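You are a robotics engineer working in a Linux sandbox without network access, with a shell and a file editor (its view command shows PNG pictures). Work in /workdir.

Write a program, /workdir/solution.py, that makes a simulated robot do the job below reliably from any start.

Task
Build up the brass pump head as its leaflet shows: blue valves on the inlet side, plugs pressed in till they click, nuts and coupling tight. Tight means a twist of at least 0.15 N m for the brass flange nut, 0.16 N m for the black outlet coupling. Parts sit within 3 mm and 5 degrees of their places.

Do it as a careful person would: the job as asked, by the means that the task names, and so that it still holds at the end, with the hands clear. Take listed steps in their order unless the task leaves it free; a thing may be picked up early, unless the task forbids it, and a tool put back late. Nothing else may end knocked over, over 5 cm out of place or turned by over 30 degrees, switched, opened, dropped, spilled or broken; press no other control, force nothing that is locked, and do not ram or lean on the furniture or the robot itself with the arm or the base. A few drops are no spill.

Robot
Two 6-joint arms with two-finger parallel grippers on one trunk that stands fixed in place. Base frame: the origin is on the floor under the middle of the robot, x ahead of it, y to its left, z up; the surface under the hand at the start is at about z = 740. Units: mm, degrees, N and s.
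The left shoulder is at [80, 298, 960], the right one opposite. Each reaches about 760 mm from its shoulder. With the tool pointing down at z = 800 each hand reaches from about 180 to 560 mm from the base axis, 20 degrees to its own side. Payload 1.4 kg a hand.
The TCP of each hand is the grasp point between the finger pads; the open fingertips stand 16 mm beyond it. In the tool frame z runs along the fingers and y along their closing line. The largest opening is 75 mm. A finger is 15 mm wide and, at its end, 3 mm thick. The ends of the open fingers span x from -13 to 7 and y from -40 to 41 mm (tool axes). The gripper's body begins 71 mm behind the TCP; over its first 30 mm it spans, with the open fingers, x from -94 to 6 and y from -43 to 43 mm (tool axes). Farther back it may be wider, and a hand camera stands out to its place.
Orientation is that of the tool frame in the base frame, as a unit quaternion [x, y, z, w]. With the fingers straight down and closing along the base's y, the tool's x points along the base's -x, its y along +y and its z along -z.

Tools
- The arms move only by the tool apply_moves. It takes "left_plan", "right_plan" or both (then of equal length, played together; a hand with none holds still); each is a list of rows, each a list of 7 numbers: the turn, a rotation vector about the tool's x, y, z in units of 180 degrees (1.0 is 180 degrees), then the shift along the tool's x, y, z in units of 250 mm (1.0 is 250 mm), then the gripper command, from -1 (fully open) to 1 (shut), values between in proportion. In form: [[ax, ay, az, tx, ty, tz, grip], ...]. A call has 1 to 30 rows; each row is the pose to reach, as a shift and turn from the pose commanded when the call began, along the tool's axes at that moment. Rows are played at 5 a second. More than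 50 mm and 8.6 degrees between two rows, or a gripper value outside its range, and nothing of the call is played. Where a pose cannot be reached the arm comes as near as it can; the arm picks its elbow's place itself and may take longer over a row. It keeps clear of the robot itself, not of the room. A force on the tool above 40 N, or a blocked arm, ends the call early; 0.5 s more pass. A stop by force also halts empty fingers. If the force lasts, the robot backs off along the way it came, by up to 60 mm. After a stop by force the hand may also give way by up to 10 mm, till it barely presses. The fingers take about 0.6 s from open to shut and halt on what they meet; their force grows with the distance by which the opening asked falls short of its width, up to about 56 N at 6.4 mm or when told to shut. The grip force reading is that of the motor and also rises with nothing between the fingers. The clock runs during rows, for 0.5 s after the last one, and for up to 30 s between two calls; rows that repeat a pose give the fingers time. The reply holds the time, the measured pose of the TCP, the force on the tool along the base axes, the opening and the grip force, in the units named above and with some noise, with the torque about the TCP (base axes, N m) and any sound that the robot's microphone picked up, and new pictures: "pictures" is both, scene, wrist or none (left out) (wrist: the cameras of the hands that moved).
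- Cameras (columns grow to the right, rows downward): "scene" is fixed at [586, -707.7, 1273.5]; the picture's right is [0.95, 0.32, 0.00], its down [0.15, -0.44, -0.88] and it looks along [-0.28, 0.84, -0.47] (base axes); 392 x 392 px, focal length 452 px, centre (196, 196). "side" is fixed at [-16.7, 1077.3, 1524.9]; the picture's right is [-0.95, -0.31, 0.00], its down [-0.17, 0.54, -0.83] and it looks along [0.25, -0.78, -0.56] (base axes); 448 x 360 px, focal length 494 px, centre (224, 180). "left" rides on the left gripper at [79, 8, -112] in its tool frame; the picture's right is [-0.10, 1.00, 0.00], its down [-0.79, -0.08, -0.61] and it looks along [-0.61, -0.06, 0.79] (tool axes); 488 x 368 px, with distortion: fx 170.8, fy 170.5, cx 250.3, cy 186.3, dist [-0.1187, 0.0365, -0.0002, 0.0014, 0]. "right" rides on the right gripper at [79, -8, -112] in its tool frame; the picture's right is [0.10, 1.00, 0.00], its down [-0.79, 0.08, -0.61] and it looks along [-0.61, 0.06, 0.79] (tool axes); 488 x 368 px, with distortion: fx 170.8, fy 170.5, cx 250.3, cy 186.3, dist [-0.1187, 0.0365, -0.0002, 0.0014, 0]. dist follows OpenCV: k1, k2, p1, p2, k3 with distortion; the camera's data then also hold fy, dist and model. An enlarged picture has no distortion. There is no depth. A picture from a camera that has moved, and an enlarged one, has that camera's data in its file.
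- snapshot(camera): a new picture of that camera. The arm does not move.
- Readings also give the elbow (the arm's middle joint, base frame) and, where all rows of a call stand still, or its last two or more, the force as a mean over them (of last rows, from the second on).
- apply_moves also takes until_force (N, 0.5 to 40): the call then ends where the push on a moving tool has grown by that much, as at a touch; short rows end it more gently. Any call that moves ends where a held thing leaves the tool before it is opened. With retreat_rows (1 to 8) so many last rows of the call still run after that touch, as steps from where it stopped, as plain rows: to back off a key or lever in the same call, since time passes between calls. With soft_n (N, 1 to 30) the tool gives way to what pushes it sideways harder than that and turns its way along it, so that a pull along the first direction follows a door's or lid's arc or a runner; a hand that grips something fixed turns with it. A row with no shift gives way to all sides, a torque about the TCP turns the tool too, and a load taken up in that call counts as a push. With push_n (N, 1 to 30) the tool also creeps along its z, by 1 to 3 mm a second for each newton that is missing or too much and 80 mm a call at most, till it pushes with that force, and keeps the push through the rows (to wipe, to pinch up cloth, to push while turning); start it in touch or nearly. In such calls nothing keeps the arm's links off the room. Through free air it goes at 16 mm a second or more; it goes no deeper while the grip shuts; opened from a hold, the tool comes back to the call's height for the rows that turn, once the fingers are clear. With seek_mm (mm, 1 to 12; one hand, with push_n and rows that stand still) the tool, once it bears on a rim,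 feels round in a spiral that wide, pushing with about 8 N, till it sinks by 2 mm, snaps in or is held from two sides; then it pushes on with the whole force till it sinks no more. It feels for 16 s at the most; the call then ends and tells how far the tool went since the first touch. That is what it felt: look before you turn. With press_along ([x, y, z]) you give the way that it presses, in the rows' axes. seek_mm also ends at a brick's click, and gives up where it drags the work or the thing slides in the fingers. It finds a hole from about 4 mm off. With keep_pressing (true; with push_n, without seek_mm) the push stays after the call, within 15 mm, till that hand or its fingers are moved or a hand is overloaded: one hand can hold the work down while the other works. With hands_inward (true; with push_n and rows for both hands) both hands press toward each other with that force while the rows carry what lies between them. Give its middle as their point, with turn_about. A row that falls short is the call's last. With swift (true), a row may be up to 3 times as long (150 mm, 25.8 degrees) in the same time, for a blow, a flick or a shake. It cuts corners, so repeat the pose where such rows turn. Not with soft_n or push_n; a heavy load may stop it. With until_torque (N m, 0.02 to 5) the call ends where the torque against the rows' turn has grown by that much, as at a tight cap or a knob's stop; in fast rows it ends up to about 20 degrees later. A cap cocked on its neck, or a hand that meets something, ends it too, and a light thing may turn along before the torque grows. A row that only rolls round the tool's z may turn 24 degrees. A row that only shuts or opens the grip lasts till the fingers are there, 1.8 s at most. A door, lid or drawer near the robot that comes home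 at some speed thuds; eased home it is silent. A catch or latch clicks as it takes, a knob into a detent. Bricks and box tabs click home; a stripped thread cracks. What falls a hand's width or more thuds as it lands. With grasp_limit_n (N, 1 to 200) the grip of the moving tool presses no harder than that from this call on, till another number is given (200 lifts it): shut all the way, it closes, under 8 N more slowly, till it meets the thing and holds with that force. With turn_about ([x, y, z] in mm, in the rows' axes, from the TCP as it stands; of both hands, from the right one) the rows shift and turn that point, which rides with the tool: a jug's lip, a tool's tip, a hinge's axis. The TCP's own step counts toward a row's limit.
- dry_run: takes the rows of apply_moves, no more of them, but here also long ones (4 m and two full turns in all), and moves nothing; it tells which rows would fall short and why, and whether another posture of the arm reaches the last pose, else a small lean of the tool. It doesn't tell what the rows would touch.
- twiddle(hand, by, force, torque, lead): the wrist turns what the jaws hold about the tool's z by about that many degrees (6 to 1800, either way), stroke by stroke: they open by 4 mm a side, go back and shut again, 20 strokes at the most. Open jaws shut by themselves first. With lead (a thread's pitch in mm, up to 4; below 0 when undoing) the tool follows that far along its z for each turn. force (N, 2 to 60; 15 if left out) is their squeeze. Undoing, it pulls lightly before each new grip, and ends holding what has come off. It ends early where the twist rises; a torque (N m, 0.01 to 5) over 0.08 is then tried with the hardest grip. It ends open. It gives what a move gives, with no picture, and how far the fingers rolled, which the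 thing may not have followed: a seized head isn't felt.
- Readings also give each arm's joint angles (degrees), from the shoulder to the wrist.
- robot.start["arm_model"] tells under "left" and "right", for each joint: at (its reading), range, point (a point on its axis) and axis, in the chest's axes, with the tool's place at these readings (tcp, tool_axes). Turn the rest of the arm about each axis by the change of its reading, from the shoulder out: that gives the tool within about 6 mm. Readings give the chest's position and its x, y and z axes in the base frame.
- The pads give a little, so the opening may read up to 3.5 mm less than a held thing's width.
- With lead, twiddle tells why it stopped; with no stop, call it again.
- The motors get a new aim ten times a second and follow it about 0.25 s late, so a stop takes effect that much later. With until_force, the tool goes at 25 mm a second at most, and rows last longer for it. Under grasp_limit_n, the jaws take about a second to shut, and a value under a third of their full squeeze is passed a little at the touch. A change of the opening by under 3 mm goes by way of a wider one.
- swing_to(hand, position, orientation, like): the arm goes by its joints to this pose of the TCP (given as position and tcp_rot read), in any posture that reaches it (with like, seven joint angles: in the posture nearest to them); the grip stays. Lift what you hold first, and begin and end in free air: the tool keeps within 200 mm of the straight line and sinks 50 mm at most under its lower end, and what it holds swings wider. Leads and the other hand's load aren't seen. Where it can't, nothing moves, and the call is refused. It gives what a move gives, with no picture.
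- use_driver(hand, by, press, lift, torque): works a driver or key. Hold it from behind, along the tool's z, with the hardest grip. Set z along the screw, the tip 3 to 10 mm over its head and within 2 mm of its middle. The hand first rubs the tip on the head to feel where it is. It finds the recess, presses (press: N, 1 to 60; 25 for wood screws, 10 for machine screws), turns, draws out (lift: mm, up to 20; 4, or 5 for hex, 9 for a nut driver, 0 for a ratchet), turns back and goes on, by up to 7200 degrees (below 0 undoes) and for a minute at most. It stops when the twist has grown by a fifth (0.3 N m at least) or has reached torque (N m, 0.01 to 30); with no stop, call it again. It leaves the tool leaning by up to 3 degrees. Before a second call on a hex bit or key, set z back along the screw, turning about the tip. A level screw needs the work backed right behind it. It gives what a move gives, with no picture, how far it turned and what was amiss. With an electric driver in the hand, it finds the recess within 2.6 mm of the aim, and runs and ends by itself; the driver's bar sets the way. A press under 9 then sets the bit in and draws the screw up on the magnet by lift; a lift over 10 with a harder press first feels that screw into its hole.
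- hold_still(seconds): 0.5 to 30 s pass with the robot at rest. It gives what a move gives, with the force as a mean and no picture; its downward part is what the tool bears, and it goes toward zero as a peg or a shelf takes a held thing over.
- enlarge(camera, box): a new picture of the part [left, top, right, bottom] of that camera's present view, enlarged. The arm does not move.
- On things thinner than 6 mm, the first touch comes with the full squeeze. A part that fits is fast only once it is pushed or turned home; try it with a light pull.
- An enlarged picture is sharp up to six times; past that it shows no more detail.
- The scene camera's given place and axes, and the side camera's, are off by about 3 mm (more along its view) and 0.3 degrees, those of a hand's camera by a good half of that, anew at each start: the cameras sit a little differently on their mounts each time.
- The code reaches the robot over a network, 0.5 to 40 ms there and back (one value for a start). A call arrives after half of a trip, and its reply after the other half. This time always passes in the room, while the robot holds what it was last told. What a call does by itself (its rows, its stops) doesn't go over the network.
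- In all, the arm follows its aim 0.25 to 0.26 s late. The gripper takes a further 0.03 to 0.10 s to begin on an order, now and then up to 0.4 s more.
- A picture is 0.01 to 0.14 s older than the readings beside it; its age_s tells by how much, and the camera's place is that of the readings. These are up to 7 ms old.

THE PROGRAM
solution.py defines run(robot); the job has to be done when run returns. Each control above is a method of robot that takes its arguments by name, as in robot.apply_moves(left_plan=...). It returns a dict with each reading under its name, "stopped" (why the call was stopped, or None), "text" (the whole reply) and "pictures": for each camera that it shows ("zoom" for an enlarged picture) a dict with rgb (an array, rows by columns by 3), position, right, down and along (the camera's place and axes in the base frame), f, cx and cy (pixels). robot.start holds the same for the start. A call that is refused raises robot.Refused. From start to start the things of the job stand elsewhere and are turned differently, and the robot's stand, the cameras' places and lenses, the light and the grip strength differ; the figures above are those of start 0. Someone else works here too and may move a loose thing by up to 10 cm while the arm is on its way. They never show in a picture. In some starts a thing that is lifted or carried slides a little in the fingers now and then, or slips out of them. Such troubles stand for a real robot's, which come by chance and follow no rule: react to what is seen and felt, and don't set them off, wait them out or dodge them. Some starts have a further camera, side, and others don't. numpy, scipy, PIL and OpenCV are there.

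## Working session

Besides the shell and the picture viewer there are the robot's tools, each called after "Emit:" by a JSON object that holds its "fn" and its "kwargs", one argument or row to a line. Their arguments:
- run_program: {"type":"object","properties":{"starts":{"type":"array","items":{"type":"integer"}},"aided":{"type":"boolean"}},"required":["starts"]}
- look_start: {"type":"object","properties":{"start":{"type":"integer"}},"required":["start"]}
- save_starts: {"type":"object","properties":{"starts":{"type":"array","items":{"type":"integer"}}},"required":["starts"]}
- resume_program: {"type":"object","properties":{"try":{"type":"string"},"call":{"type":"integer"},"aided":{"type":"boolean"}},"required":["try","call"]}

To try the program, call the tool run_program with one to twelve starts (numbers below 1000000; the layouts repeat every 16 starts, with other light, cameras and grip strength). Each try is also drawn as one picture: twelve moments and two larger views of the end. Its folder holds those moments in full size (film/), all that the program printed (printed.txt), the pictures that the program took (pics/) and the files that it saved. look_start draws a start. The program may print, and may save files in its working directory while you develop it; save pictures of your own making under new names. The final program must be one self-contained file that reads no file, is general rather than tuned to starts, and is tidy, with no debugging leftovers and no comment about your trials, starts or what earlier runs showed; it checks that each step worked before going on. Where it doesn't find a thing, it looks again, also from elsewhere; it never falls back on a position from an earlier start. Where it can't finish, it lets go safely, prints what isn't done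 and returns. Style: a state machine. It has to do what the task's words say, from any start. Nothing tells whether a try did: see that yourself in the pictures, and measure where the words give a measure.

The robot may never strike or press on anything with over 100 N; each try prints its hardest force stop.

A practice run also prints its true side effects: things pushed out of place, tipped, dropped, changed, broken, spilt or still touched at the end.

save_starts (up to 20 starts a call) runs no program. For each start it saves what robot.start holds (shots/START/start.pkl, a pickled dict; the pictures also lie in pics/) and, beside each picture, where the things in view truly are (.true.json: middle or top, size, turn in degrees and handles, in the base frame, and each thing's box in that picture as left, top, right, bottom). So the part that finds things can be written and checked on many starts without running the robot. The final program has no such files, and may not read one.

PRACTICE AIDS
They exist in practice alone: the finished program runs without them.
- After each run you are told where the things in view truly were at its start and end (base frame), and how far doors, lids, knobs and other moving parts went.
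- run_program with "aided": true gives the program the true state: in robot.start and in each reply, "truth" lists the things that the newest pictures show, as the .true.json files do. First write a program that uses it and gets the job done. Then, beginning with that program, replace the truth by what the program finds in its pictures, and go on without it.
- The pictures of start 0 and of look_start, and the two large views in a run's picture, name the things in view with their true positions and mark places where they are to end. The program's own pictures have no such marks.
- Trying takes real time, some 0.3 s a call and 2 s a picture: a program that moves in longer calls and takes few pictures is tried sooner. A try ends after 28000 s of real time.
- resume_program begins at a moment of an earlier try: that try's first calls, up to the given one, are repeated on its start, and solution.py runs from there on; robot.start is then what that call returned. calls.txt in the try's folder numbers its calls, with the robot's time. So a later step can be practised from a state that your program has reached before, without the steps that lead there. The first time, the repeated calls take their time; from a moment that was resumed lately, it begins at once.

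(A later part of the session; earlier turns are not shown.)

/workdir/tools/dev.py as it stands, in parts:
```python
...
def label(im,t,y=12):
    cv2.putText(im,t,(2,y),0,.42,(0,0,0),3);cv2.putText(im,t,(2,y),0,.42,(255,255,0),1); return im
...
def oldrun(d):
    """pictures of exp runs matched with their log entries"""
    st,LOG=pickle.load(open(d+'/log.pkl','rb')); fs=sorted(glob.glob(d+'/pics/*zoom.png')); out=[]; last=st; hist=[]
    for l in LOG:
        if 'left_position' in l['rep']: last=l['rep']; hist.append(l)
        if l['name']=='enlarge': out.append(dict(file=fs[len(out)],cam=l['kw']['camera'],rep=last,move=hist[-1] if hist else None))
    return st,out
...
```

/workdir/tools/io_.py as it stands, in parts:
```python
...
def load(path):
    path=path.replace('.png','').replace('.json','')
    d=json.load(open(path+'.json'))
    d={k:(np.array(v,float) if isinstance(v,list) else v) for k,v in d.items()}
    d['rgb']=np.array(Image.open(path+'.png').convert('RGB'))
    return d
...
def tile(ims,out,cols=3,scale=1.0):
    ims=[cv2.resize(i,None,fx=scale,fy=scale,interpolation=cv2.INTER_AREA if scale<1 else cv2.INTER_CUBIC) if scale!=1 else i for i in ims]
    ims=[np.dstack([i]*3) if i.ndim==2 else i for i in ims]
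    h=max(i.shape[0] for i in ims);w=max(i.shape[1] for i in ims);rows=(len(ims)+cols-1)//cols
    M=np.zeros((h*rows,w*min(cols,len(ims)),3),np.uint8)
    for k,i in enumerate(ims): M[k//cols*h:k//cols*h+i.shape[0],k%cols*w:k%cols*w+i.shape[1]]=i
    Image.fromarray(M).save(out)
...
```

```bash
cd /workdir && cat tools/dev.py tools/io_.py tools/show.py exp/mov.py && ls runs shots shots/0 shots/0/pics runs/011_* runs/011_*/* | head -150 && cat runs/011_*/notes.txt | cut -c1-220 | head -120
```

```text
import sys,glob,os,time
sys.path.insert(0,'/workdir/tools')
from io_ import *
for _f in sorted(glob.glob('/workdir/src/[a-y]_*.py')): exec(compile(open(_f).read(),_f,'exec'))
def draw(view,items,im=None,scale=1):
    im=view.rgb.astype(np.uint8).copy() if im is None else im
    if scale!=1: im=cv2.resize(im,None,fx=scale,fy=scale,interpolation=cv2.INTER_CUBIC)
    for shape,pose,col in items:
        pts,pix,n,s=visible_edges(view,shape,pose)
        for p,nn in zip(pix,n):
            t=np.array([nn[1],-nn[0]])*.7
            a=((p-t+.5)*scale-.5)*16;b=((p+t+.5)*scale-.5)*16
            cv2.line(im,(int(a[0]),int(a[1])),(int(b[0]),int(b[1])),col,1,cv2.LINE_AA,4)
    return im
def label(im,t,y=12):
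    cv2.putText(im,t,(2,y),0,.42,(0,0,0),3);cv2.putText(im,t,(2,y),0,.42,(255,255,0),1); return im
PAL=np.array([[0,110,0],[70,110,160],[220,170,0],[255,0,0],[0,0,255],[0,0,0],[200,200,200],[150,70,30],[0,0,0]],np.float32)
def stuffim(view):
    s=view.stuff.copy(); s[...,STEEL]-=s[...,BLACK]*.7
    im=np.clip(s@PAL,0,255); im[view.hidden>0]=im[view.hidden>0]*.5+[60,0,60]; return im.astype(np.uint8)
def twdeg(t): return np.r_[t[:3],np.degrees(t[3:])]
def oldrun(d):
    """pictures of exp runs matched with their log entries"""
    st,LOG=pickle.load(open(d+'/log.pkl','rb')); fs=sorted(glob.glob(d+'/pics/*zoom.png')); out=[]; last=st; hist=[]
    for l in LOG:
        if 'left_position' in l['rep']: last=l['rep']; hist.append(l)
        if l['name']=='enlarge': out.append(dict(file=fs[len(out)],cam=l['kw']['camera'],rep=last,move=hist[-1] if hist else None))
    return st,out
def getrun(name):
    """log of a run, and a dict: call number -> picture file"""
    d=glob.glob('/workdir/runs/'+name+'*')[0] if not os.path.isdir('/workdir/runs/'+name) else '/workdir/runs/'+name
    st,LOG,FITS=pickle.load(open(d+'/log.pkl','rb')); fs=sorted(glob.glob(d+'/pics/*zoom.png'),key=lambda f:int(os.path.basename(f).split('_')[0]))
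    Zs=[l['n'] for l in LOG if l['name']=='enlarge']
    return st,LOG,FITS,dict(zip(Zs,fs[len(fs)-len(Zs):]))
import json, numpy as np, cv2, pickle
from PIL import Image
np.set_printoptions(precision=2, suppress=True, linewidth=170)
def load(path):
    path=path.replace('.png','').replace('.json','')
    d=json.load(open(path+'.json'))
    d={k:(np.array(v,float) if isinstance(v,list) else v) for k,v in d.items()}
    d['rgb']=np.array(Image.open(path+'.png').convert('RGB'))
    return d
def ray(p,uv):
    d=p['along']+p['right']*(uv[0]-p['cx'])/p['f']+p['down']*(uv[1]-p['cy'])/p['f']
    return d/np.linalg.norm(d)
def tri(obs):
    A=np.zeros((3,3));b=np.zeros(3)
    for p,uv in obs:
        d=ray(p,uv);M=np.eye(3)-np.outer(d,d);A+=M;b+=M@p['position']
    return np.linalg.solve(A,b)
def onz(p,uv,z):
    d=ray(p,uv); return p['position']+d*(z-p['position'][2])/d[2]
def tile(ims,out,cols=3,scale=1.0):
    ims=[cv2.resize(i,None,fx=scale,fy=scale,interpolation=cv2.INTER_AREA if scale<1 else cv2.INTER_CUBIC) if scale!=1 else i for i in ims]
    ims=[np.dstack([i]*3) if i.ndim==2 else i for i in ims]
    h=max(i.shape[0] for i in ims);w=max(i.shape[1] for i in ims);rows=(len(ims)+cols-1)//cols
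    M=np.zeros((h*rows,w*min(cols,len(ims)),3),np.uint8)
    for k,i in enumerate(ims): M[k//cols*h:k//cols*h+i.shape[0],k%cols*w:k%cols*w+i.shape[1]]=i
    Image.fromarray(M).save(out)
def plot(series,title='',size=(380,300),lim=None,line=False):
    im=np.full((size[1],size[0],3),255,np.uint8); A=np.vstack([np.array(s).reshape(-1,2) for s in series])
    lo,hi=(A.min(0),A.max(0)) if lim is None else map(np.array,lim); sp=(hi-lo)*1.1+1e-9; lo=lo-sp*.045
    f=lambda p:(int((p[0]-lo[0])/sp[0]*size[0]),int(size[1]-(p[1]-lo[1])/sp[1]*size[1]))
    for ax in(0,1):
        st=10**np.floor(np.log10(sp[ax]/3)); st*=5 if sp[ax]/st>20 else 2 if sp[ax]/st>10 else 1
        for t in np.arange(np.ceil(lo[ax]/st)*st,lo[ax]+sp[ax],st):
            c=(120,)*3 if abs(t)<1e-9 else (225,)*3
            if ax==0: x=f([t,0])[0]; cv2.line(im,(x,0),(x,size[1]),c); cv2.putText(im,'%g'%round(t,4),(x,size[1]-3),0,.33,(0,0,0))
            else: y=f([0,t])[1]; cv2.line(im,(0,y),(size[0],y),c); cv2.putText(im,'%g'%round(t,4),(1,y),0,.33,(0,0,0))
    for s,c in zip(series,[(220,0,0),(0,0,220),(0,150,0),(200,120,0),(150,0,150),(0,150,150),(0,0,0)]*5):
        s=np.array(s).reshape(-1,2)
        for p in s: cv2.circle(im,f(p),2,c,-1)
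        if line:
            for a,b in zip(s,s[1:]): cv2.line(im,f(a),f(b),c)
    cv2.putText(im,title,(40,14),0,.45,(0,0,0)); cv2.rectangle(im,(0,0),(size[0]-1,size[1]-1),(0,0,0)); return im
"""./py tools/show.py RUN first last [cols] [size] [cam]: enlarged pictures of a run with their fits"""
from dev import *
d=glob.glob('runs/'+sys.argv[1]+'*')[0]; a,b=int(sys.argv[2]),int(sys.argv[3]); cols=int(sys.argv[4]) if len(sys.argv)>4 else 5; size=int(sys.argv[5]) if len(sys.argv)>5 else 320
only=sys.argv[6].split(',') if len(sys.argv)>6 else None
st,LOG,FITS=pickle.load(open(d+'/log.pkl','rb')); fs=sorted(glob.glob(d+'/pics/*zoom.png'),key=lambda f:int(os.path.basename(f).split('_')[0])); ims=[]
Zs=[l for l in LOG if l['name']=='enlarge']
for l,f in zip(Zs,fs[len(fs)-len(Zs):]):
    F=[x for x in FITS if x['n']==l['n']]
    if not a<=l['n']<=b or (only and l['kw']['camera'] not in only and not any(x['name'] in only for x in F) and str(l['n']) not in only): continue
    im=np.array(Image.open(f).convert('RGB')); k=size/max(im.shape[:2]); im=cv2.resize(((im/255.)**.75*255).astype(np.uint8),None,fx=k,fy=k,interpolation=cv2.INTER_AREA if k<1 else cv2.INTER_CUBIC)
    F=sorted(F,key=lambda x:-x['support'])[:3]
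    for x,c in list(zip(F,[(0,255,255),(255,0,255),(255,128,0)]))[::-1]:
        for p in x['pix']:
            u=((p+.5)*k-.5).round().astype(int)
            if 0<=u[0]<im.shape[1] and 0<=u[1]<im.shape[0]: im[u[1],u[0]]=c
    ims.append(label(im,f"{l['n']} "+' '.join(f"{x['name'][:5]} {x['support']:.2f}" for x in F)))
tile(ims,'view/a.png',cols)
import cv2
def jmove(A,C,q1,g=None,**kw):
    """joint-interpolated move"""
    q0=A.q; g=A.g if g is None else g
    for n in range(1,200):
        P=[C.fk(q0+(q1-q0)*k/n) for k in range(n+1)]
        if all(np.linalg.norm(a[0]-b[0])<45 and Rot.from_matrix(a[1].T@b[1]).magnitude()<np.radians(8) for a,b in zip(P,P[1:])): break
    P=P[1:]
    while P:
        part,P=P[:30],P[30:]
        rows=[[float(x) for x in list(Rot.from_matrix(A.R.T@R).as_rotvec()/np.pi)+list(A.R.T@(p-A.p)/250)+[g]] for p,R in part]
        rep=A.robot.apply_moves(**{A.side+'_plan':rows},**({} if P else kw))
        A.p,A.R=part[-1]; LOG[-1]['cmd']=(A.side,A.p,A.R)
    A.q=q1; A.g=g; LOG[-1]['qc']=q1
    return rep
def solve(C,p,roll=0,tilt=0,side=0):
    sh=C.point[0]; az=np.degrees(np.arctan2(p[1]-sh[1],p[0]-sh[0]))
    for th in range(tilt,80,2):
        R=down(az,th,side)@Rot.from_euler('z',-roll,degrees=True).as_matrix()
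        q=C.ik(np.array(p,float),R,np.radians([az*C.axis[0][2],30,80,40,90,0.]))
        if np.linalg.norm(C.fk(q)[0]-p)<.1 and (q>C.range[:,0]+.04).all() and (q<C.range[:,1]-.04).all() and q[2]>np.radians(25): return q
def rough_head(pic):
    a=cv2.GaussianBlur(pic['rgb'].astype(np.float32),(0,0),1)+1
    m=((a[...,0]-a[...,2])/(a[...,0]+a[...,2])>.25)&(a[...,1]/a[...,0]>.6)&(a[...,1]/a[...,0]<.92)
    X,Y=np.meshgrid(np.arange(300,650,4.),np.arange(-250,250,4.),indexing='ij')
    uv=project(pic,np.c_[X.ravel(),Y.ravel(),X.ravel()*0+780]).astype(np.float32).reshape(*X.shape,2)
    t=cv2.GaussianBlur(cv2.remap(m.astype(np.float32),uv,None,cv2.INTER_LINEAR),(0,0),15,borderType=cv2.BORDER_CONSTANT)
    i=np.unravel_index(t.argmax(),t.shape); return np.array([X[i],Y[i],780.])
def zoom_on(robot,cam,pic,P,size):
    d=np.array(P)-pic['position']; d/=np.linalg.norm(d)
    if d@pic['along']<.4: return
    a=np.cross(d,[0.1,0,1]); a/=np.linalg.norm(a); b=np.cross(d,a)
    uv=project(pic,[P+size/2*(a*np.cos(t)+b*np.sin(t)) for t in np.arange(8)*np.pi/4])
    H,W=pic['rgb'].shape[:2]
    lo=np.maximum(uv.min(0),0); hi=np.minimum(uv.max(0),[W,H])
    if (hi-lo>20).all(): return robot.enlarge(camera=cam,box=[float(x) for x in (*lo,*hi)])
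def arms(robot):
    out=[]
    for s in ('left','right'):
        A=Arm(robot,s); A.C=Chain(robot.start,s); A.q=A.C.at.copy(); A.p,A.R=A.C.fk(A.q); out.append(A)
    return out
runs/011_start2/calls.txt
runs/011_start2/film.png
runs/011_start2/log.pkl
runs/011_start2/notes.txt
runs/011_start2/printed.txt
runs/011_start2/solution.py

runs:
002_start0
003_start2
004_start2
005_start2
006_start0
006_start1
006_start10
006_start12
006_start14
006_start3
006_start7
006_start8
007_start2
008_start2
008_start4
009_start2
010_start2
011_start2

runs/011_start2:
calls.txt
film
film.png
log.pkl
notes.txt
pics
printed.txt
solution.py

runs/011_start2/film:
00_0s.png
01_12s.png
02_23s.png
03_35s.png
04_47s.png
05_63s.png
06_81s.png
07_183s.png
08_222s.png
09_247s.png
10_304s.png
11_332s.png

runs/011_start2/pics:
000_left.json
000_left.png
000_right.json
000_right.png
000_scene.json
000_scene.png
000_side.json
000_side.png
001_zoom.json
001_zoom.png
006_zoom.json
006_zoom.png
009_zoom.json
009_zoom.png
011_zoom.json
011_zoom.png
015_zoom.json
015_zoom.png
020_zoom.json
020_zoom.png
024_zoom.json
024_zoom.png
026_zoom.json
026_zoom.png
031_zoom.json
031_zoom.png
038_zoom.json
038_zoom.png
041_zoom.json
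041_zoom.png
042_zoom.json
042_zoom.png
047_zoom.json
047_zoom.png
052_zoom.json
052_zoom.png
056_zoom.json
056_zoom.png
058_zoom.json
058_zoom.png
061_zoom.json
061_zoom.png
066_zoom.json
066_zoom.png
068_zoom.json
068_zoom.png
073_zoom.json
073_zoom.png
076_zoom.json
076_zoom.png
078_zoom.json
078_zoom.png
081_zoom.json
081_zoom.png
084_zoom.json
084_zoom.png
087_zoom.json
087_zoom.png
090_zoom.json
090_zoom.png
093_zoom.json
093_zoom.png
097_zoom.json
097_zoom.png
102_zoom.json
102_zoom.png
105_zoom.json
105_zoom.png
107_zoom.json
107_zoom.png
112_zoom.json
112_zoom.png
114_zoom.json
114_zoom.png
116_zoom.json
116_zoom.png
120_zoom.json
120_zoom.png
123_zoom.json
123_zoom.png
125_zoom.json
125_zoom.png
128_zoom.json
128_zoom.png
131_zoom.json
131_zoom.png
134_zoom.json
134_zoom.png
137_zoom.json
137_zoom.png
140_zoom.json
140_zoom.png

shots:
0
1
10
11
[1 0s] head 0.77 [405.38 -15.74 740.  ]
[5 9s] sight 0.78 900 [ 0.46  0.58 -0.75]
[7 12s] sight 0.77 1118 [ 1.77 -0.6  -0.03]
[9 15s] sight 0.77 1070 [ 0.74 -1.48 -0.69]
[11 20s] over p [ 373.98 -220.94  806.18] ('err', array([ 0.98,  0.06, -0.82])) lead [ 0.12  1.01  0.49 -0.38 -0.79 -0.7 ] F [-0.9 -0.6  2.3] T [-0.08  0.05 -0.07] w 40.90
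[12 20s] look 0.86 0.77 153 [ 373.23 -220.13  740.22] 0.15
[13 22s] down p [ 374.78 -220.08  772.64] ('err', array([1.56, 0.05, 0.42])) lead [-0.03  1.08  0.7  -0.63 -0.83  0.55] F [ 0.5 -0.3  2.7] T [-0.08  0.    0.06] w 40.90
[14 23s] shut p [ 374.58 -220.8   772.  ]  lead [ 0.14  1.06  0.55 -0.46 -0.57  0.56] F [-0.1  0.8  3.2] T [-0.1   0.    0.03] w 14.10
[16 25s] inhand 0.38 0.60 183 [ 2.75 -0.25 30.91] [ 1.05 -0.25 -1.5 ] [-1.09  1.42  0.  ] [0.21 0.11 0.34 0.25 0.29 2.  ]
[19 28s] sight 0.78 1417 [-0.18  0.02  0.49]
[20 31s] hover p [ 408.23 -142.67  852.81] ('err', array([ 1.26, -0.41, -0.16])) lead [ 0.29  1.07  0.53 -0.49  0.66 -0.6 ] F [-0.9 -1.   2.1] T [ 0.01  0.1  -0.1 ] w 14.10
[21 31s] sight 0.73 709 [-0.01 -0.09 -0.13]
[21 31s]   trim [-0.64 -1.14] 5.80
[22 32s]   trim [2.52 0.61] 4.99
[23 34s]   trim [0.32 0.74] 5.15
[25 35s] sight 0.73 701 [ 0.29 -0.26 -0.11]
[25 35s]   trim [-1.81 -0.14] 5.55
[26 36s]   trim [ 0.62 -0.55] 5.05
[27 37s]   trim [ 2.05 -0.34] 4.93
[29 40s] drop p [ 404.89 -142.78  843.35]  lead [ 0.11  1.29  0.26  0.36 -0.42 -0.47] F [-1.2  0.2  1.3] T [-0.03  0.03 -0.06] w 14.10
[29 40s] [-2.76 -0.58 -3.57]
[30 41s] in p [ 406.38 -142.67  835.42]  lead [ 0.04 -0.13  0.91 -1.36  0.75  0.65] F [2.6 1.1 2.1] T [0.02 0.07 0.07] w 14.10
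[30 41s] [ -0.77  -0.36 -11.53]
[38 49s] over p [ 314.29 -220.77  795.05] ('err', array([ 0.29,  0.23, -0.45])) lead [ 0.19  0.98  0.58 -0.62  0.7   0.99] F [ 1.  -0.4  3.2] T [0.05 0.06 0.07] w 44.10
[39 49s] look 0.79 0.69 270 [ 314.28 -220.01  739.77] 0.15
[40 55s] down p [ 313.72 -219.74  758.75] ('err', array([-0.56,  0.27, -1.53])) lead [-0.27  0.86  0.41 -0.4   0.5   0.57] F [0.5 0.2 2.8] T [0.04 0.11 0.07] w 44.10
[41 56s] shut p [ 313.53 -219.84  758.66]  lead [-0.27  0.85  0.39 -0.41  0.5   0.57] F [-0.6  0.3  3. ] T [0.02 0.09 0.05] w 18.10
[43 57s] inhand 0.51 0.64 279 [-0.97 -0.5  20.02] [-0.4  -0.5   1.05] [-0.08  1.39  0.  ] [0.17 0.07 0.28 0.35 0.34 0.42]
[46 63s] sight 0.77 883 [-0.53  0.53 -0.3 ]
[47 66s] hover p [378.67 -91.38 854.8 ] ('err', array([ 0.15,  1.94, -0.19])) lead [-0.3   0.78  1.01 -0.87  0.75  0.48] F [0.1 0.7 2.7] T [0.02 0.07 0.06] w 18.10
[48 66s] sight 0.71 764 [-0.    0.79 -0.01]
[48 66s]   trim [-1.05  0.14] 5.95
[49 67s]   trim [0.88 1.31] 5.67
[50 68s]   trim [-0.56  0.4 ] 5.91
[51 68s] sight 0.70 758 [-0.33 -0.05 -0.19]
[51 68s]   trim [-0.17 -0.8 ] 5.95
[52 70s]   trim [-0.67  1.81] 5.42
[53 71s]   trim [-1.79 -0.81] 5.67
[56 73s] drop p [379.88 -92.54 847.34]  lead [-0.16  1.59  0.13 -0.24  0.42  0.34] F [-2.7 -1.3  3.2] T [0.05 0.   0.05] w 18.10
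[56 73s] [ 1.28  0.59 -1.67]
[58 75s] push 2 p [379.93 -92.75 847.04]  lead [-0.05  1.57  0.2  -0.23 -0.27  0.1 ] F [-4.  -2.5  3.6] T [ 0.06 -0.01  0.  ] w 18.10
[58 75s] [ 1.33  0.36 -1.97] [ 0.27  0.61 57.29]
[59 76s] push 4 p [379.53 -92.   846.87]  lead [-0.1   2.07  0.56 -0.38 -0.69 -0.  ] F [-4.7 -3.2  5.6] T [ 0.02  0.08 -0.03] w 18.10
[59 76s] [ 0.92  1.11 -2.14] [ 0.29  0.63 57.29]
[60 78s] stroke p [377.39 -92.99 846.7 ]  lead [-0.32  1.96 -0.75 -0.17  0.2   1.09] F [-6.3 -4.   3.2] T [0.03 0.05 0.06] w 18.10
[60 78s] [-0.03 -0.49 -2.31] [ 0.71  0.23 57.29]
[62 81s] stroke p [376.47 -90.58 846.71]  lead [-0.25  1.14  2.02 -2.13  1.17  1.52] F [3.6 2.1 7.9] T [ 0.04 -0.05  0.12] w 18.10
[62 81s] [-1.07  0.64 -2.31] [ 1.2  -0.46 57.28]
[64 84s] stroke p [379.   -91.57 841.14]  lead [ 0.26  0.56  1.7  -0.86  0.76  1.76] F [3.4 0.5 6.2] T [ 0.13 -0.33  0.07] w 18.10
[64 84s] [ 0.23 -1.03 -7.87] [ 1.04 -0.87 57.28]
[69 118s]    >> twiddle fingers rolled: 3.0 | strokes: 3 | stopped: the arm has no room for the strokes
[69 118s] twiddled p [379.27 -97.65 825.83]  lead [0. 0. 0. 0. 0. 0.] F [3.4 1.8 0.3] T [0.02 0.08 0.06] w 21.10
[69 118s] [ -0.14  -7.04 -23.16] [ 26.26  27.08 106.48  47.09  -0.58 117.4 ]
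[71 183s]    >> twiddle fingers rolled: 3.0 | strokes: 3
[71 183s] twiddled p [377.96 -98.24 800.02]  lead [0. 0. 0. 0. 0. 0.] F [0.6 1.6 1.6] T [0.   0.01 0.04] w 74.70
[71 183s] [ -1.22  -7.2  -49.  ] [ 25.91  29.11 110.5   39.9   -1.4  117.1 ]
[73 210s]    >> twiddle fingers rolled: 3.0 | strokes: 3 | stopped: the arm has no room for the strokes
[73 210s] twiddled p [379.64 -96.18 798.35]  lead [0. 0. 0. 0. 0. 0.] F [4.  2.2 0.9] T [-0.08 -0.07  0.07] w 19.80
[73 210s] [  0.35  -5.15 -50.67] [ 26.04  29.99 109.51  40.31  -1.52 117.1 ]
[80 219s] over p [ 548.42 -311.95  805.37] ('err', array([1.57, 1.02, 1.73])) lead [ 0.12  1.17  0.73 -0.68 -0.55 -0.74] F [ 1.6 -1.2  2.8] T [-0.05  0.06 -0.11] w 60.80
[81 219s] look 0.78 0.65 261 [ 548.95 -312.53  739.18] 0.62
[82 222s] down p [ 549.19 -312.35  768.74] ('err', array([1.39, 0.15, 0.91])) lead [ 0.04  1.72 -0.5   0.31  0.62  0.65] F [-9.9  0.4  1.9] T [ 0.09 -0.04  0.06] w 60.80
[83 223s] shut p [ 546.25 -312.1   762.64]  lead [ 0.01  0.8  -0.11 -0.1   0.53  0.54] F [-13.2   0.2   1.5] T [ 0.07 -0.07  0.08] w 34.40
[85 224s] inhand 0.52 0.60 282 [-0.46 -0.81 24.73] [-4.17 -0.81 -4.59] [ 0.49 -0.04 -0.06] [0.15 0.07 0.18 0.11 0.17 1.99]
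[88 231s] sight 0.66 903 [-0.21  0.61  0.19]
[89 233s] hover p [ 407.   -147.07  845.73] ('err', array([ 0.62,  0.19, -0.75])) lead [ 0.26  1.12  0.3  -0.24  0.74  0.42] F [-0.3  0.   2. ] T [0.02 0.1  0.01] w 34.40
[90 233s] sight 0.61 691 [-0.05  0.3   0.18]
[90 233s]   trim [-1.08 -1.44] 5.38
[91 235s]   trim [1.01 0.96] 5.09
[92 236s]   trim [-1.54  0.67] 5.03
[94 237s] sight 0.62 687 [ 0.05  0.1  -0.03]
[94 237s]   trim [ 0.05 -0.86] 5.13
[95 238s]   trim [0.03 0.54] 4.80
[97 240s] drop p [ 406.35 -147.27  838.86]  lead [ 0.11  1.59  0.2  -0.29 -0.4   0.33] F [-2.1 -0.9  4.6] T [ 0.02  0.06 -0.02] w 34.40
[97 240s] [-0.19 -0.01 -1.61]
[99 241s] push 2 p [ 406.15 -146.95  838.85]  lead [-0.01  1.61  0.21 -0.17 -0.27 -0.01] F [-2.4 -1.   4.6] T [0.07 0.03 0.  ] w 34.40
[99 241s] [-0.38  0.28 -1.63] [ 0.42  0.08 57.29]
[100 242s] push 4 p [ 406.15 -147.13  838.67]  lead [ 0.    2.09  0.53 -0.22 -0.35 -0.02] F [-3.6 -2.   5. ] T [ 0.1  -0.01  0.02] w 34.40
[100 242s] [-0.39  0.09 -1.81] [ 0.44  0.11 57.29]
[101 245s] stroke p [ 404.44 -144.32  830.3 ]  lead [-0.36  0.94 -0.12  0.77  0.53  1.38] F [-1.6  1.   0.5] T [-0.05  0.2   0.1 ] w 34.40
[101 245s] [  1.52   2.06 -10.16] [-0.05 -0.35 57.29]
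[103 247s] stroke p [ 404.44 -143.92  829.67]  lead [-0.07  1.18  1.87 -0.07  1.18  1.69] F [3.1 1.4 7.5] T [ 0.25 -0.27  0.13] w 34.40
[103 247s] [  2.18  -1.1  -10.84] [ 0.4  -0.11 57.29]
[105 250s] stroke p [ 404.47 -143.06  829.35]  lead [0.26 1.27 1.76 0.19 1.61 1.54] F [ 0.2 -0.5  6.1] T [ 0.32 -0.73  0.08] w 34.40
[105 250s] [ -0.56  -2.46 -11.19] [ 0.92 -0.82 57.28]
[110 278s]    >> twiddle fingers rolled: 3.0 | strokes: 3 | stopped: the arm has no room for the strokes
[110 278s] twiddled p [ 405.16 -147.74  818.14]  lead [0. 0. 0. 0. 0. 0.] F [3.9 2.9 0.1] T [-0.1   0.2   0.07] w 34.80
[110 278s] [ -0.41  -6.96 -22.43] [ 20.49  27.1  107.9   44.5    5.9  117.4 ]
[112 304s]    >> twiddle fingers rolled: 3.0 | strokes: 3 | stopped: the arm has no room for the strokes
[112 304s] twiddled p [ 405.09 -148.78  817.81]  lead [0. 0. 0. 0. 0. 0.] F [4.3 2.7 0.8] T [-0.2   0.38  0.07] w 34.50
[112 304s] [ -0.94  -7.93 -22.76] [ 20.11  27.77 106.93  45.73   5.4  117.19]
[114 328s]    >> twiddle fingers rolled: 3.0 | strokes: 3 | stopped: the arm has no room for the strokes
[114 328s] twiddled p [ 405.08 -148.96  814.67]  lead [0. 0. 0. 0. 0. 0.] F [3.9 2.1 0.8] T [-0.12  0.12  0.06] w 34.40
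[114 328s] [ -1.36  -8.18 -25.88] [ 19.99  28.86 106.    46.52   5.2  117.  ]
```

View /workdir/start0/pics/000_scene.png

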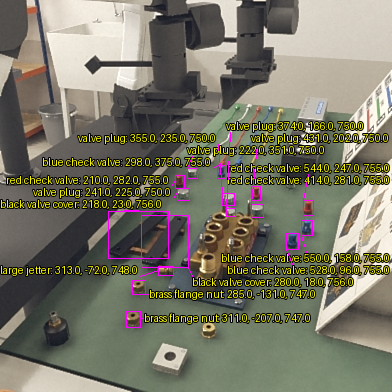

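```bash
cd /workdir && ls shots/0 shots/0/pics && cat shots/0/pics/*scene.true.json | head -c 2500; echo; cat > /tmp/m.py <<'E'
from dev import *
ims=[]
for s in range(16):
    st=pickle.load(open(f'shots/{s}/start.pkl','rb'))
    ims.append(label(np.array(st['pictures']['scene']['rgb']).copy(),str(s)+(' side' if 'side' in st['pictures'] else '')))
tile(ims,'view/a.png',4)
E
./py /tmp/m.py; ls runs/006_start0/pics | wc -l; cat runs/006_start0/calls.txt | cut -c1-150 | head -60
```

```text
shots/0:
pics
start.pkl

shots/0/pics:
000_left.json
000_left.png
000_left.true.json
000_right.json
000_right.png
000_right.true.json
000_scene.json
000_scene.png
000_scene.true.json
000_side.json
000_side.png
000_side.true.json
{"time_s": 0.0, "things": [{"name": "blue check valve", "centre": [298.0, 375.0, 755.0], "size": [22.0, 22.0, 30.0], "yaw": 116.0, "tilt": 0, "foot_top_z": [740.0, 770.0], "box": [217, 165, 225, 178]}, {"name": "blue check valve", "centre": [550.0, 158.0, 755.0], "size": [22.0, 22.0, 30.0], "yaw": -54.0, "tilt": 0, "foot_top_z": [740.0, 770.0], "box": [301, 220, 312, 235]}, {"name": "blue check valve", "centre": [528.0, 96.0, 755.0], "size": [22.0, 22.0, 30.0], "yaw": 72.0, "tilt": 0, "foot_top_z": [740.0, 770.0], "box": [286, 233, 298, 249]}, {"name": "black valve cover", "centre": [218.0, 23.0, 756.0], "size": [180.0, 30.0, 8.0], "yaw": -99.0, "tilt": 0, "foot_top_z": [752.0, 760.0], "box": [108, 211, 168, 258]}, {"name": "red check valve", "centre": [210.0, 282.0, 755.0], "size": [22.0, 22.0, 30.0], "yaw": -57.0, "tilt": 0, "foot_top_z": [740.0, 770.0], "box": [175, 175, 184, 188]}, {"name": "red check valve", "centre": [414.0, 281.0, 755.0], "size": [22.0, 22.0, 30.0], "yaw": -163.0, "tilt": 0, "foot_top_z": [740.0, 770.0], "box": [251, 186, 260, 200]}, {"name":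 "red check valve", "centre": [544.0, 247.0, 755.0], "size": [22.0, 22.0, 30.0], "yaw": 145.0, "tilt": 0, "foot_top_z": [740.0, 770.0], "box": [303, 200, 313, 215]}, {"name": "black valve cover", "centre": [280.0, 18.0, 756.0], "size": [180.0, 30.0, 8.0], "yaw": -90.0, "tilt": 0, "foot_top_z": [752.0, 760.0], "box": [141, 215, 188, 267]}, {"name": "large jetter", "centre": [313.0, -72.0, 748.0], "size": [16.0, 16.0, 26.0], "yaw": 98.0, "tilt": 90, "foot_top_z": [738.0, 757.0], "box": [158, 266, 173, 275]}, {"name": "valve plug", "centre": [222.0, 351.0, 750.0], "size": [28.0, 27.0, 20.0], "yaw": 9.0, "tilt": 0, "foot_top_z": [740.0, 760.0], "box": [187, 168, 197, 178]}, {"name": "valve plug", "centre": [431.0, 202.0, 750.0], "size": [28.0, 27.0, 20.0], "yaw": -95.0, "tilt": 0, "foot_top_z": [740.0, 760.0], "box": [251, 204, 263, 217]}, {"name": "valve plug", "centre": [355.0, 235.0, 750.0], "size": [28.0, 27.0, 20.0], "yaw": -10.0, "tilt": 0, "foot_top_z": [740.0, 760.0], "box": [222, 193, 234, 205]}, {"name": "brass flange nut", "centre": [311.0, -207.0, 747.0], "size": [23.0, 22.0, 14.0], "yaw": 9.0, "tilt": 0, "foot_top_z": [740.0, 754.0], "box": [126, 311, 140, 327]}, {"name": "brass flange nut", "centre": [285.0, -131.0, 747.0], "size": [23.0, 22.0, 14.0], "yaw": 53.0, "tilt": 0, "foot_top_z": [740.0, 754.0], "box": [132, 280, 145, 294]}, {"name": "valve plug", "centre": [241.0, 225.0, 750.
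100
1 3.7 s apply_moves
2 4.4 s swing_to
3 6.3 s apply_moves
4 7.1 s swing_to
5 7.1 s snapshot
6 7.1 s enlarge
7 7.2 s snapshot
8 7.2 s enlarge
9 7.2 s enlarge
10 7.3 s enlarge
11 7.3 s enlarge
12 7.3 s enlarge
13 7.4 s enlarge
14 7.4 s enlarge
15 9.3 s apply_moves
16 9.4 s enlarge
17 11.0 s apply_moves
18 11.0 s enlarge
19 12.8 s apply_moves
20 12.8 s enlarge
21 14.0 s apply_moves
22 14.0 s enlarge
23 16.6 s apply_moves
24 16.7 s enlarge
25 20.9 s apply_moves
26 20.9 s enlarge
27 23.4 s apply_moves
28 23.5 s enlarge
29 25.2 s apply_moves
30 25.2 s enlarge
31 27.2 s apply_moves
32 27.2 s enlarge
33 30.4 s apply_moves
34 32.3 s apply_moves
35 32.4 s enlarge
36 33.9 s apply_moves
37 34.0 s enlarge
38 36.1 s apply_moves
39 36.2 s enlarge
40 37.4 s apply_moves
41 37.4 s enlarge
42 39.8 s apply_moves
43 39.8 s enlarge
44 44.0 s apply_moves
45 44.0 s enlarge
46 46.8 s apply_moves
47 46.8 s enlarge
48 48.6 s apply_moves
49 48.6 s enlarge
50 50.5 s apply_moves
51 50.6 s enlarge
52 53.7 s apply_moves
```

View /workdir/view/a.png

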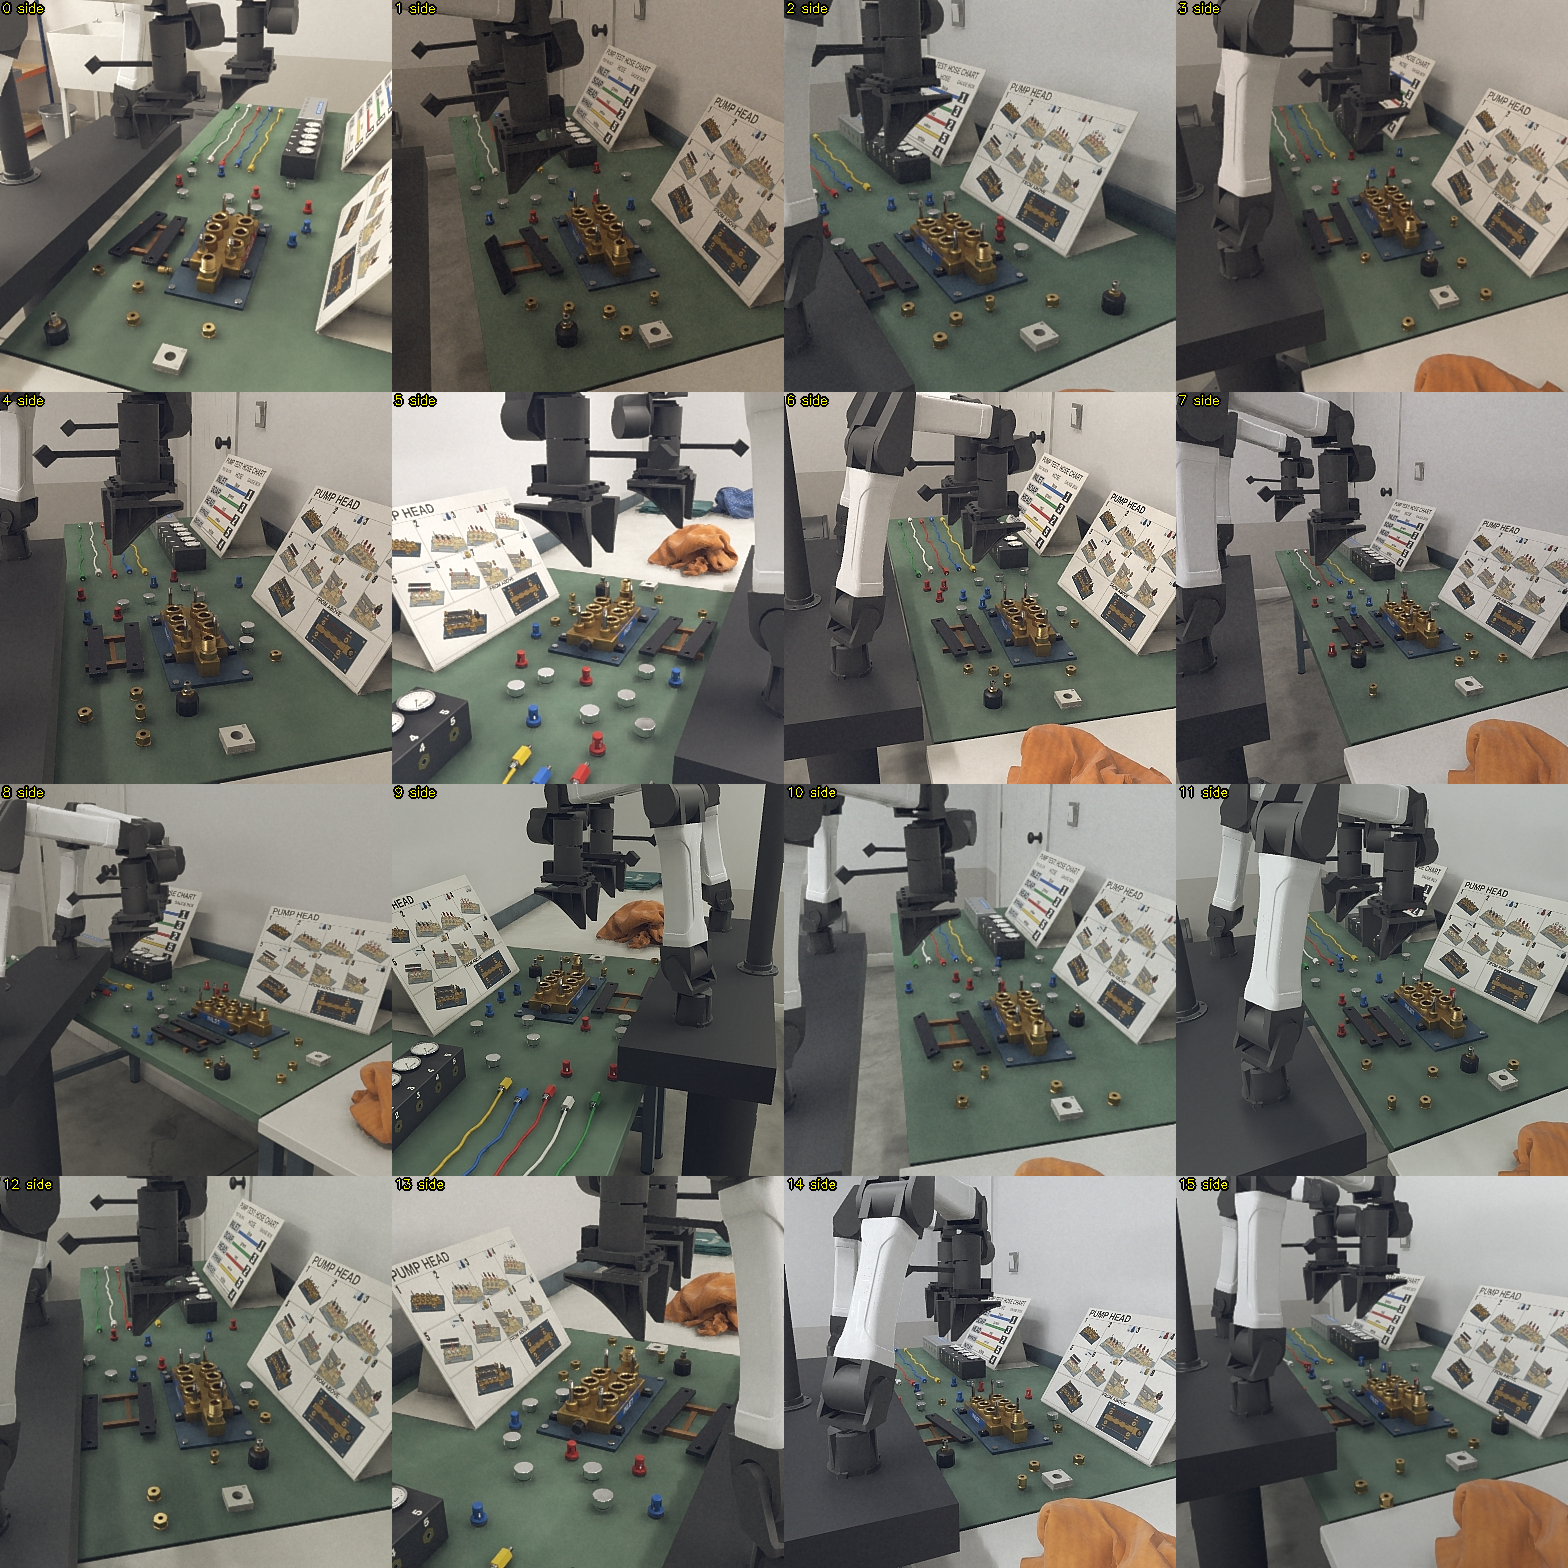

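```bash
cd /workdir && sed -n '/^def run/,$p' runs/006_start12/solution.py | head -60; cat > /tmp/m.py <<'E'
from dev import *
st,out=oldrun('runs/006_start12')
ims=[]
for k,o in enumerate(out):
    p=load(o['file']); 
    print(k,o['cam'],p['rgb'].shape[:2],round(p['f']),p['position'].round(),end=' | ')
    im=p['rgb']; s=260/max(im.shape[:2]); ims.append(label(cv2.resize(im,None,fx=s,fy=s,interpolation=cv2.INTER_AREA),f"{k} {o['cam']}"))
tile(ims,'view/a.png',7)
for s in range(16):
    st=pickle.load(open(f'shots/{s}/start.pkl','rb')); print(s,[ (c,np.round(st['pictures'][c]['position']),round(st['pictures'][c]['f'])) for c in('scene','side')],np.round(st['left_position']),np.round(st['right_position']),st['chest position'])
E
./py /tmp/m.py
```

```text
def run(robot):
    robot=Rec(robot); t0=time.time()
    try:
        L,R=arms(robot)
        H=rough_head(robot.start['pictures']['scene'])
        for A,s in ((R,-1),(L,1)):
            A.park=solve(A.C,[250,s*520,1000]); jmove(A,A.C,A.park)
            A.swing(A.p,A.R)
        for c in ('scene','side'):
            pic=robot.snapshot(camera=c)['pictures'][c]
            zoom_on(robot,c,pic,H,330)
        for dx in (-150,120):
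            for dy in (-200,30,260): zoom_on(robot,'side',pic,H+[dx,dy,-30],290)
        for A,s in ((L,1),(R,-1)):
            for p,roll,tilt,side in [([330,s*300,1020],0,0,0),([500,s*300,980],0,0,0),([H[0]+60,H[1]+s*60,980],s*30,0,0),([H[0],H[1]+s*30,880],s*30,0,0),([H[0],H[1]-30,880],-s*40,0,0),([H[0]-40,H[1]-30,900],s*100,0,0),
                   ([H[0]-20,H[1]+s*180,870],0,25,0),([H[0]-80,H[1]+s*180,870],-s*20,0,20),([330,s*50,1000],s*45,0,0)]:
                r=jmove(A,A.C,solve(A.C,p,roll,tilt,side),pictures='wrist')
                if r['stopped']: print(r['stopped']); return
                zoom_on(robot,A.side,r['pictures'][A.side],H,310)
            jmove(A,A.C,A.park)
        print(H,time.time()-t0,time.ctime())
    finally: save(robot)
0 scene (392, 392) 1078 [ 235. -699. 1266.] | 1 side (360, 448) 1118 [ 394.  -75. 1792.] | 2 side (360, 448) 1234 [ 394.  -75. 1792.] | 3 side (360, 448) 1310 [ 394.  -75. 1792.] | 4 side (360, 448) 1360 [ 394.  -75. 1792.] | 5 side (360, 448) 1274 [ 394.  -75. 1792.] | 6 side (360, 448) 1381 [ 394.  -75. 1792.] | 7 side (360, 448) 1343 [ 394.  -75. 1792.] | 8 left (372, 488) 436 [ 257.  307. 1128.] | 9 left (372, 488) 373 [ 398.  307. 1080.] | 10 left (372, 488) 300 [ 365.  114. 1083.] | 11 left (372, 488) 257 [324.  88. 992.] | 12 left (372, 488) 277 [394.  92. 997.] | 13 left (372, 488) 301 [ 309.  -50. 1007.] | 14 left (372, 488) 268 [265. 253. 939.] | 15 left (372, 488) 310 [251. 236. 986.] | 16 left (372, 488) 389 [ 250.   66. 1111.] | 17 right (372, 488) 450 [ 256. -307. 1128.] | 18 right (372, 488) 371 [ 400. -306. 1080.] | 19 right (372, 488) 254 [ 358.  -52. 1070.] | 20 right (372, 488) 245 [329.  -9. 995.] | 21 right (372, 488) 263 [397. -67. 982.] | 22 right (372, 488) 262 [ 307.   72. 1006.] | 23 right (372, 488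) 324 [ 278. -193.  937.] | 24 right (372, 488) 409 [ 297. -234.  966.] | 25 right (372, 488) 435 [ 247.  -63. 1114.] | 0 [('scene', array([ 586., -708., 1274.]), 452), ('side', array([ -17., 1077., 1525.]), 494)] [342. 267. 993.] [270.  -6. 994.] [-0.0, 0.1, 960.0]
1 [('scene', array([ 233., -750., 1275.]), 450), ('side', array([ 458.,   98., 2176.]), 491)] [ 299.  149. 1024.] [ 310. -121.  993.] [0.1, -0.0, 960.1]
2 [('scene', array([  31., -800., 1216.]), 505), ('side', array([ 656.,   -7., 1754.]), 481)] [297. 149. 993.] [ 254.  -91. 1014.] [0.0, -0.0, 960.0]
3 [('scene', array([  95., -849., 1279.]), 404), ('side', array([ 448., -288., 2158.]), 472)] [311. 120. 993.] [ 307. -126.  993.] [-0.0, -0.2, 960.0]
4 [('scene', array([ 222., -744., 1186.]), 454), ('side', array([  20.,   84., 2102.]), 494)] [ 296.  155. 1019.] [263. -70. 992.] [-0.1, -0.2, 960.0]
5 [('scene', array([ 100.,  789., 1152.]), 455), ('side', array([ 530., -215., 1702.]), 356)] [323. 230. 992.] [265. -53. 993.] [-0.1, -0.1, 960.0]
6 [('scene', array([   99., -1116.,  1348.]), 538), ('side', array([ 674., -540., 1532.]), 428)] [303. 140. 993.] [ 308. -122.  993.] [-0.2, 0.1, 960.0]
7 [('scene', array([ 166., -834., 1160.]), 338), ('side', array([  11., -146., 2160.]), 494)] [267. 452. 990.] [ 292. -159.  993.] [0.1, -0.2, 960.1]
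8 [('scene', array([  520., -1200.,  1289.]), 515), ('side', array([ 573., -489., 2087.]), 478)] [294. 158. 994.] [ 309. -122.  993.] [-0.0, -0.0, 960.0]
9 [('scene', array([ -16., 1178., 1274.]), 538), ('side', array([ 183.,  363., 1752.]), 411)] [292. 160. 993.] [ 307. -125.  993.] [-0.1, 0.1, 960.2]
10 [('scene', array([ 242., -811., 1244.]), 438), ('side', array([ 491.,  218., 2210.]), 494)] [288. 168. 993.] [263. -64. 993.] [0.0, 0.1, 960.0]
11 [('scene', array([  10., -801., 1263.]), 408), ('side', array([ 725.,   56., 1817.]), 410)] [311. 118. 994.] [ 306. -128.  993.] [0.1, -0.0, 960.0]
12 [('scene', array([ 235., -699., 1266.]), 446), ('side', array([ 394.,  -75., 1792.]), 396)] [316. 274. 993.] [269. -32. 993.] [-0.2, 0.1, 960.0]
13 [('scene', array([  75.,  681., 1222.]), 538), ('side', array([ 621.,  299., 2069.]), 494)] [267.  58. 994.] [ 290. -166.  993.] [-0.1, 0.0, 960.2]
14 [('scene', array([  49., -801., 1116.]), 389), ('side', array([   2., -303., 2110.]), 494)] [311. 245. 993.] [268. -27. 994.] [-0.2, -0.0, 960.0]
15 [('scene', array([   6., -950., 1123.]), 403), ('side', array([ 656., -230., 2141.]), 494)] [264.  65. 994.] [ 292. -161.  993.] [-0.1, 0.2, 960.0]
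```

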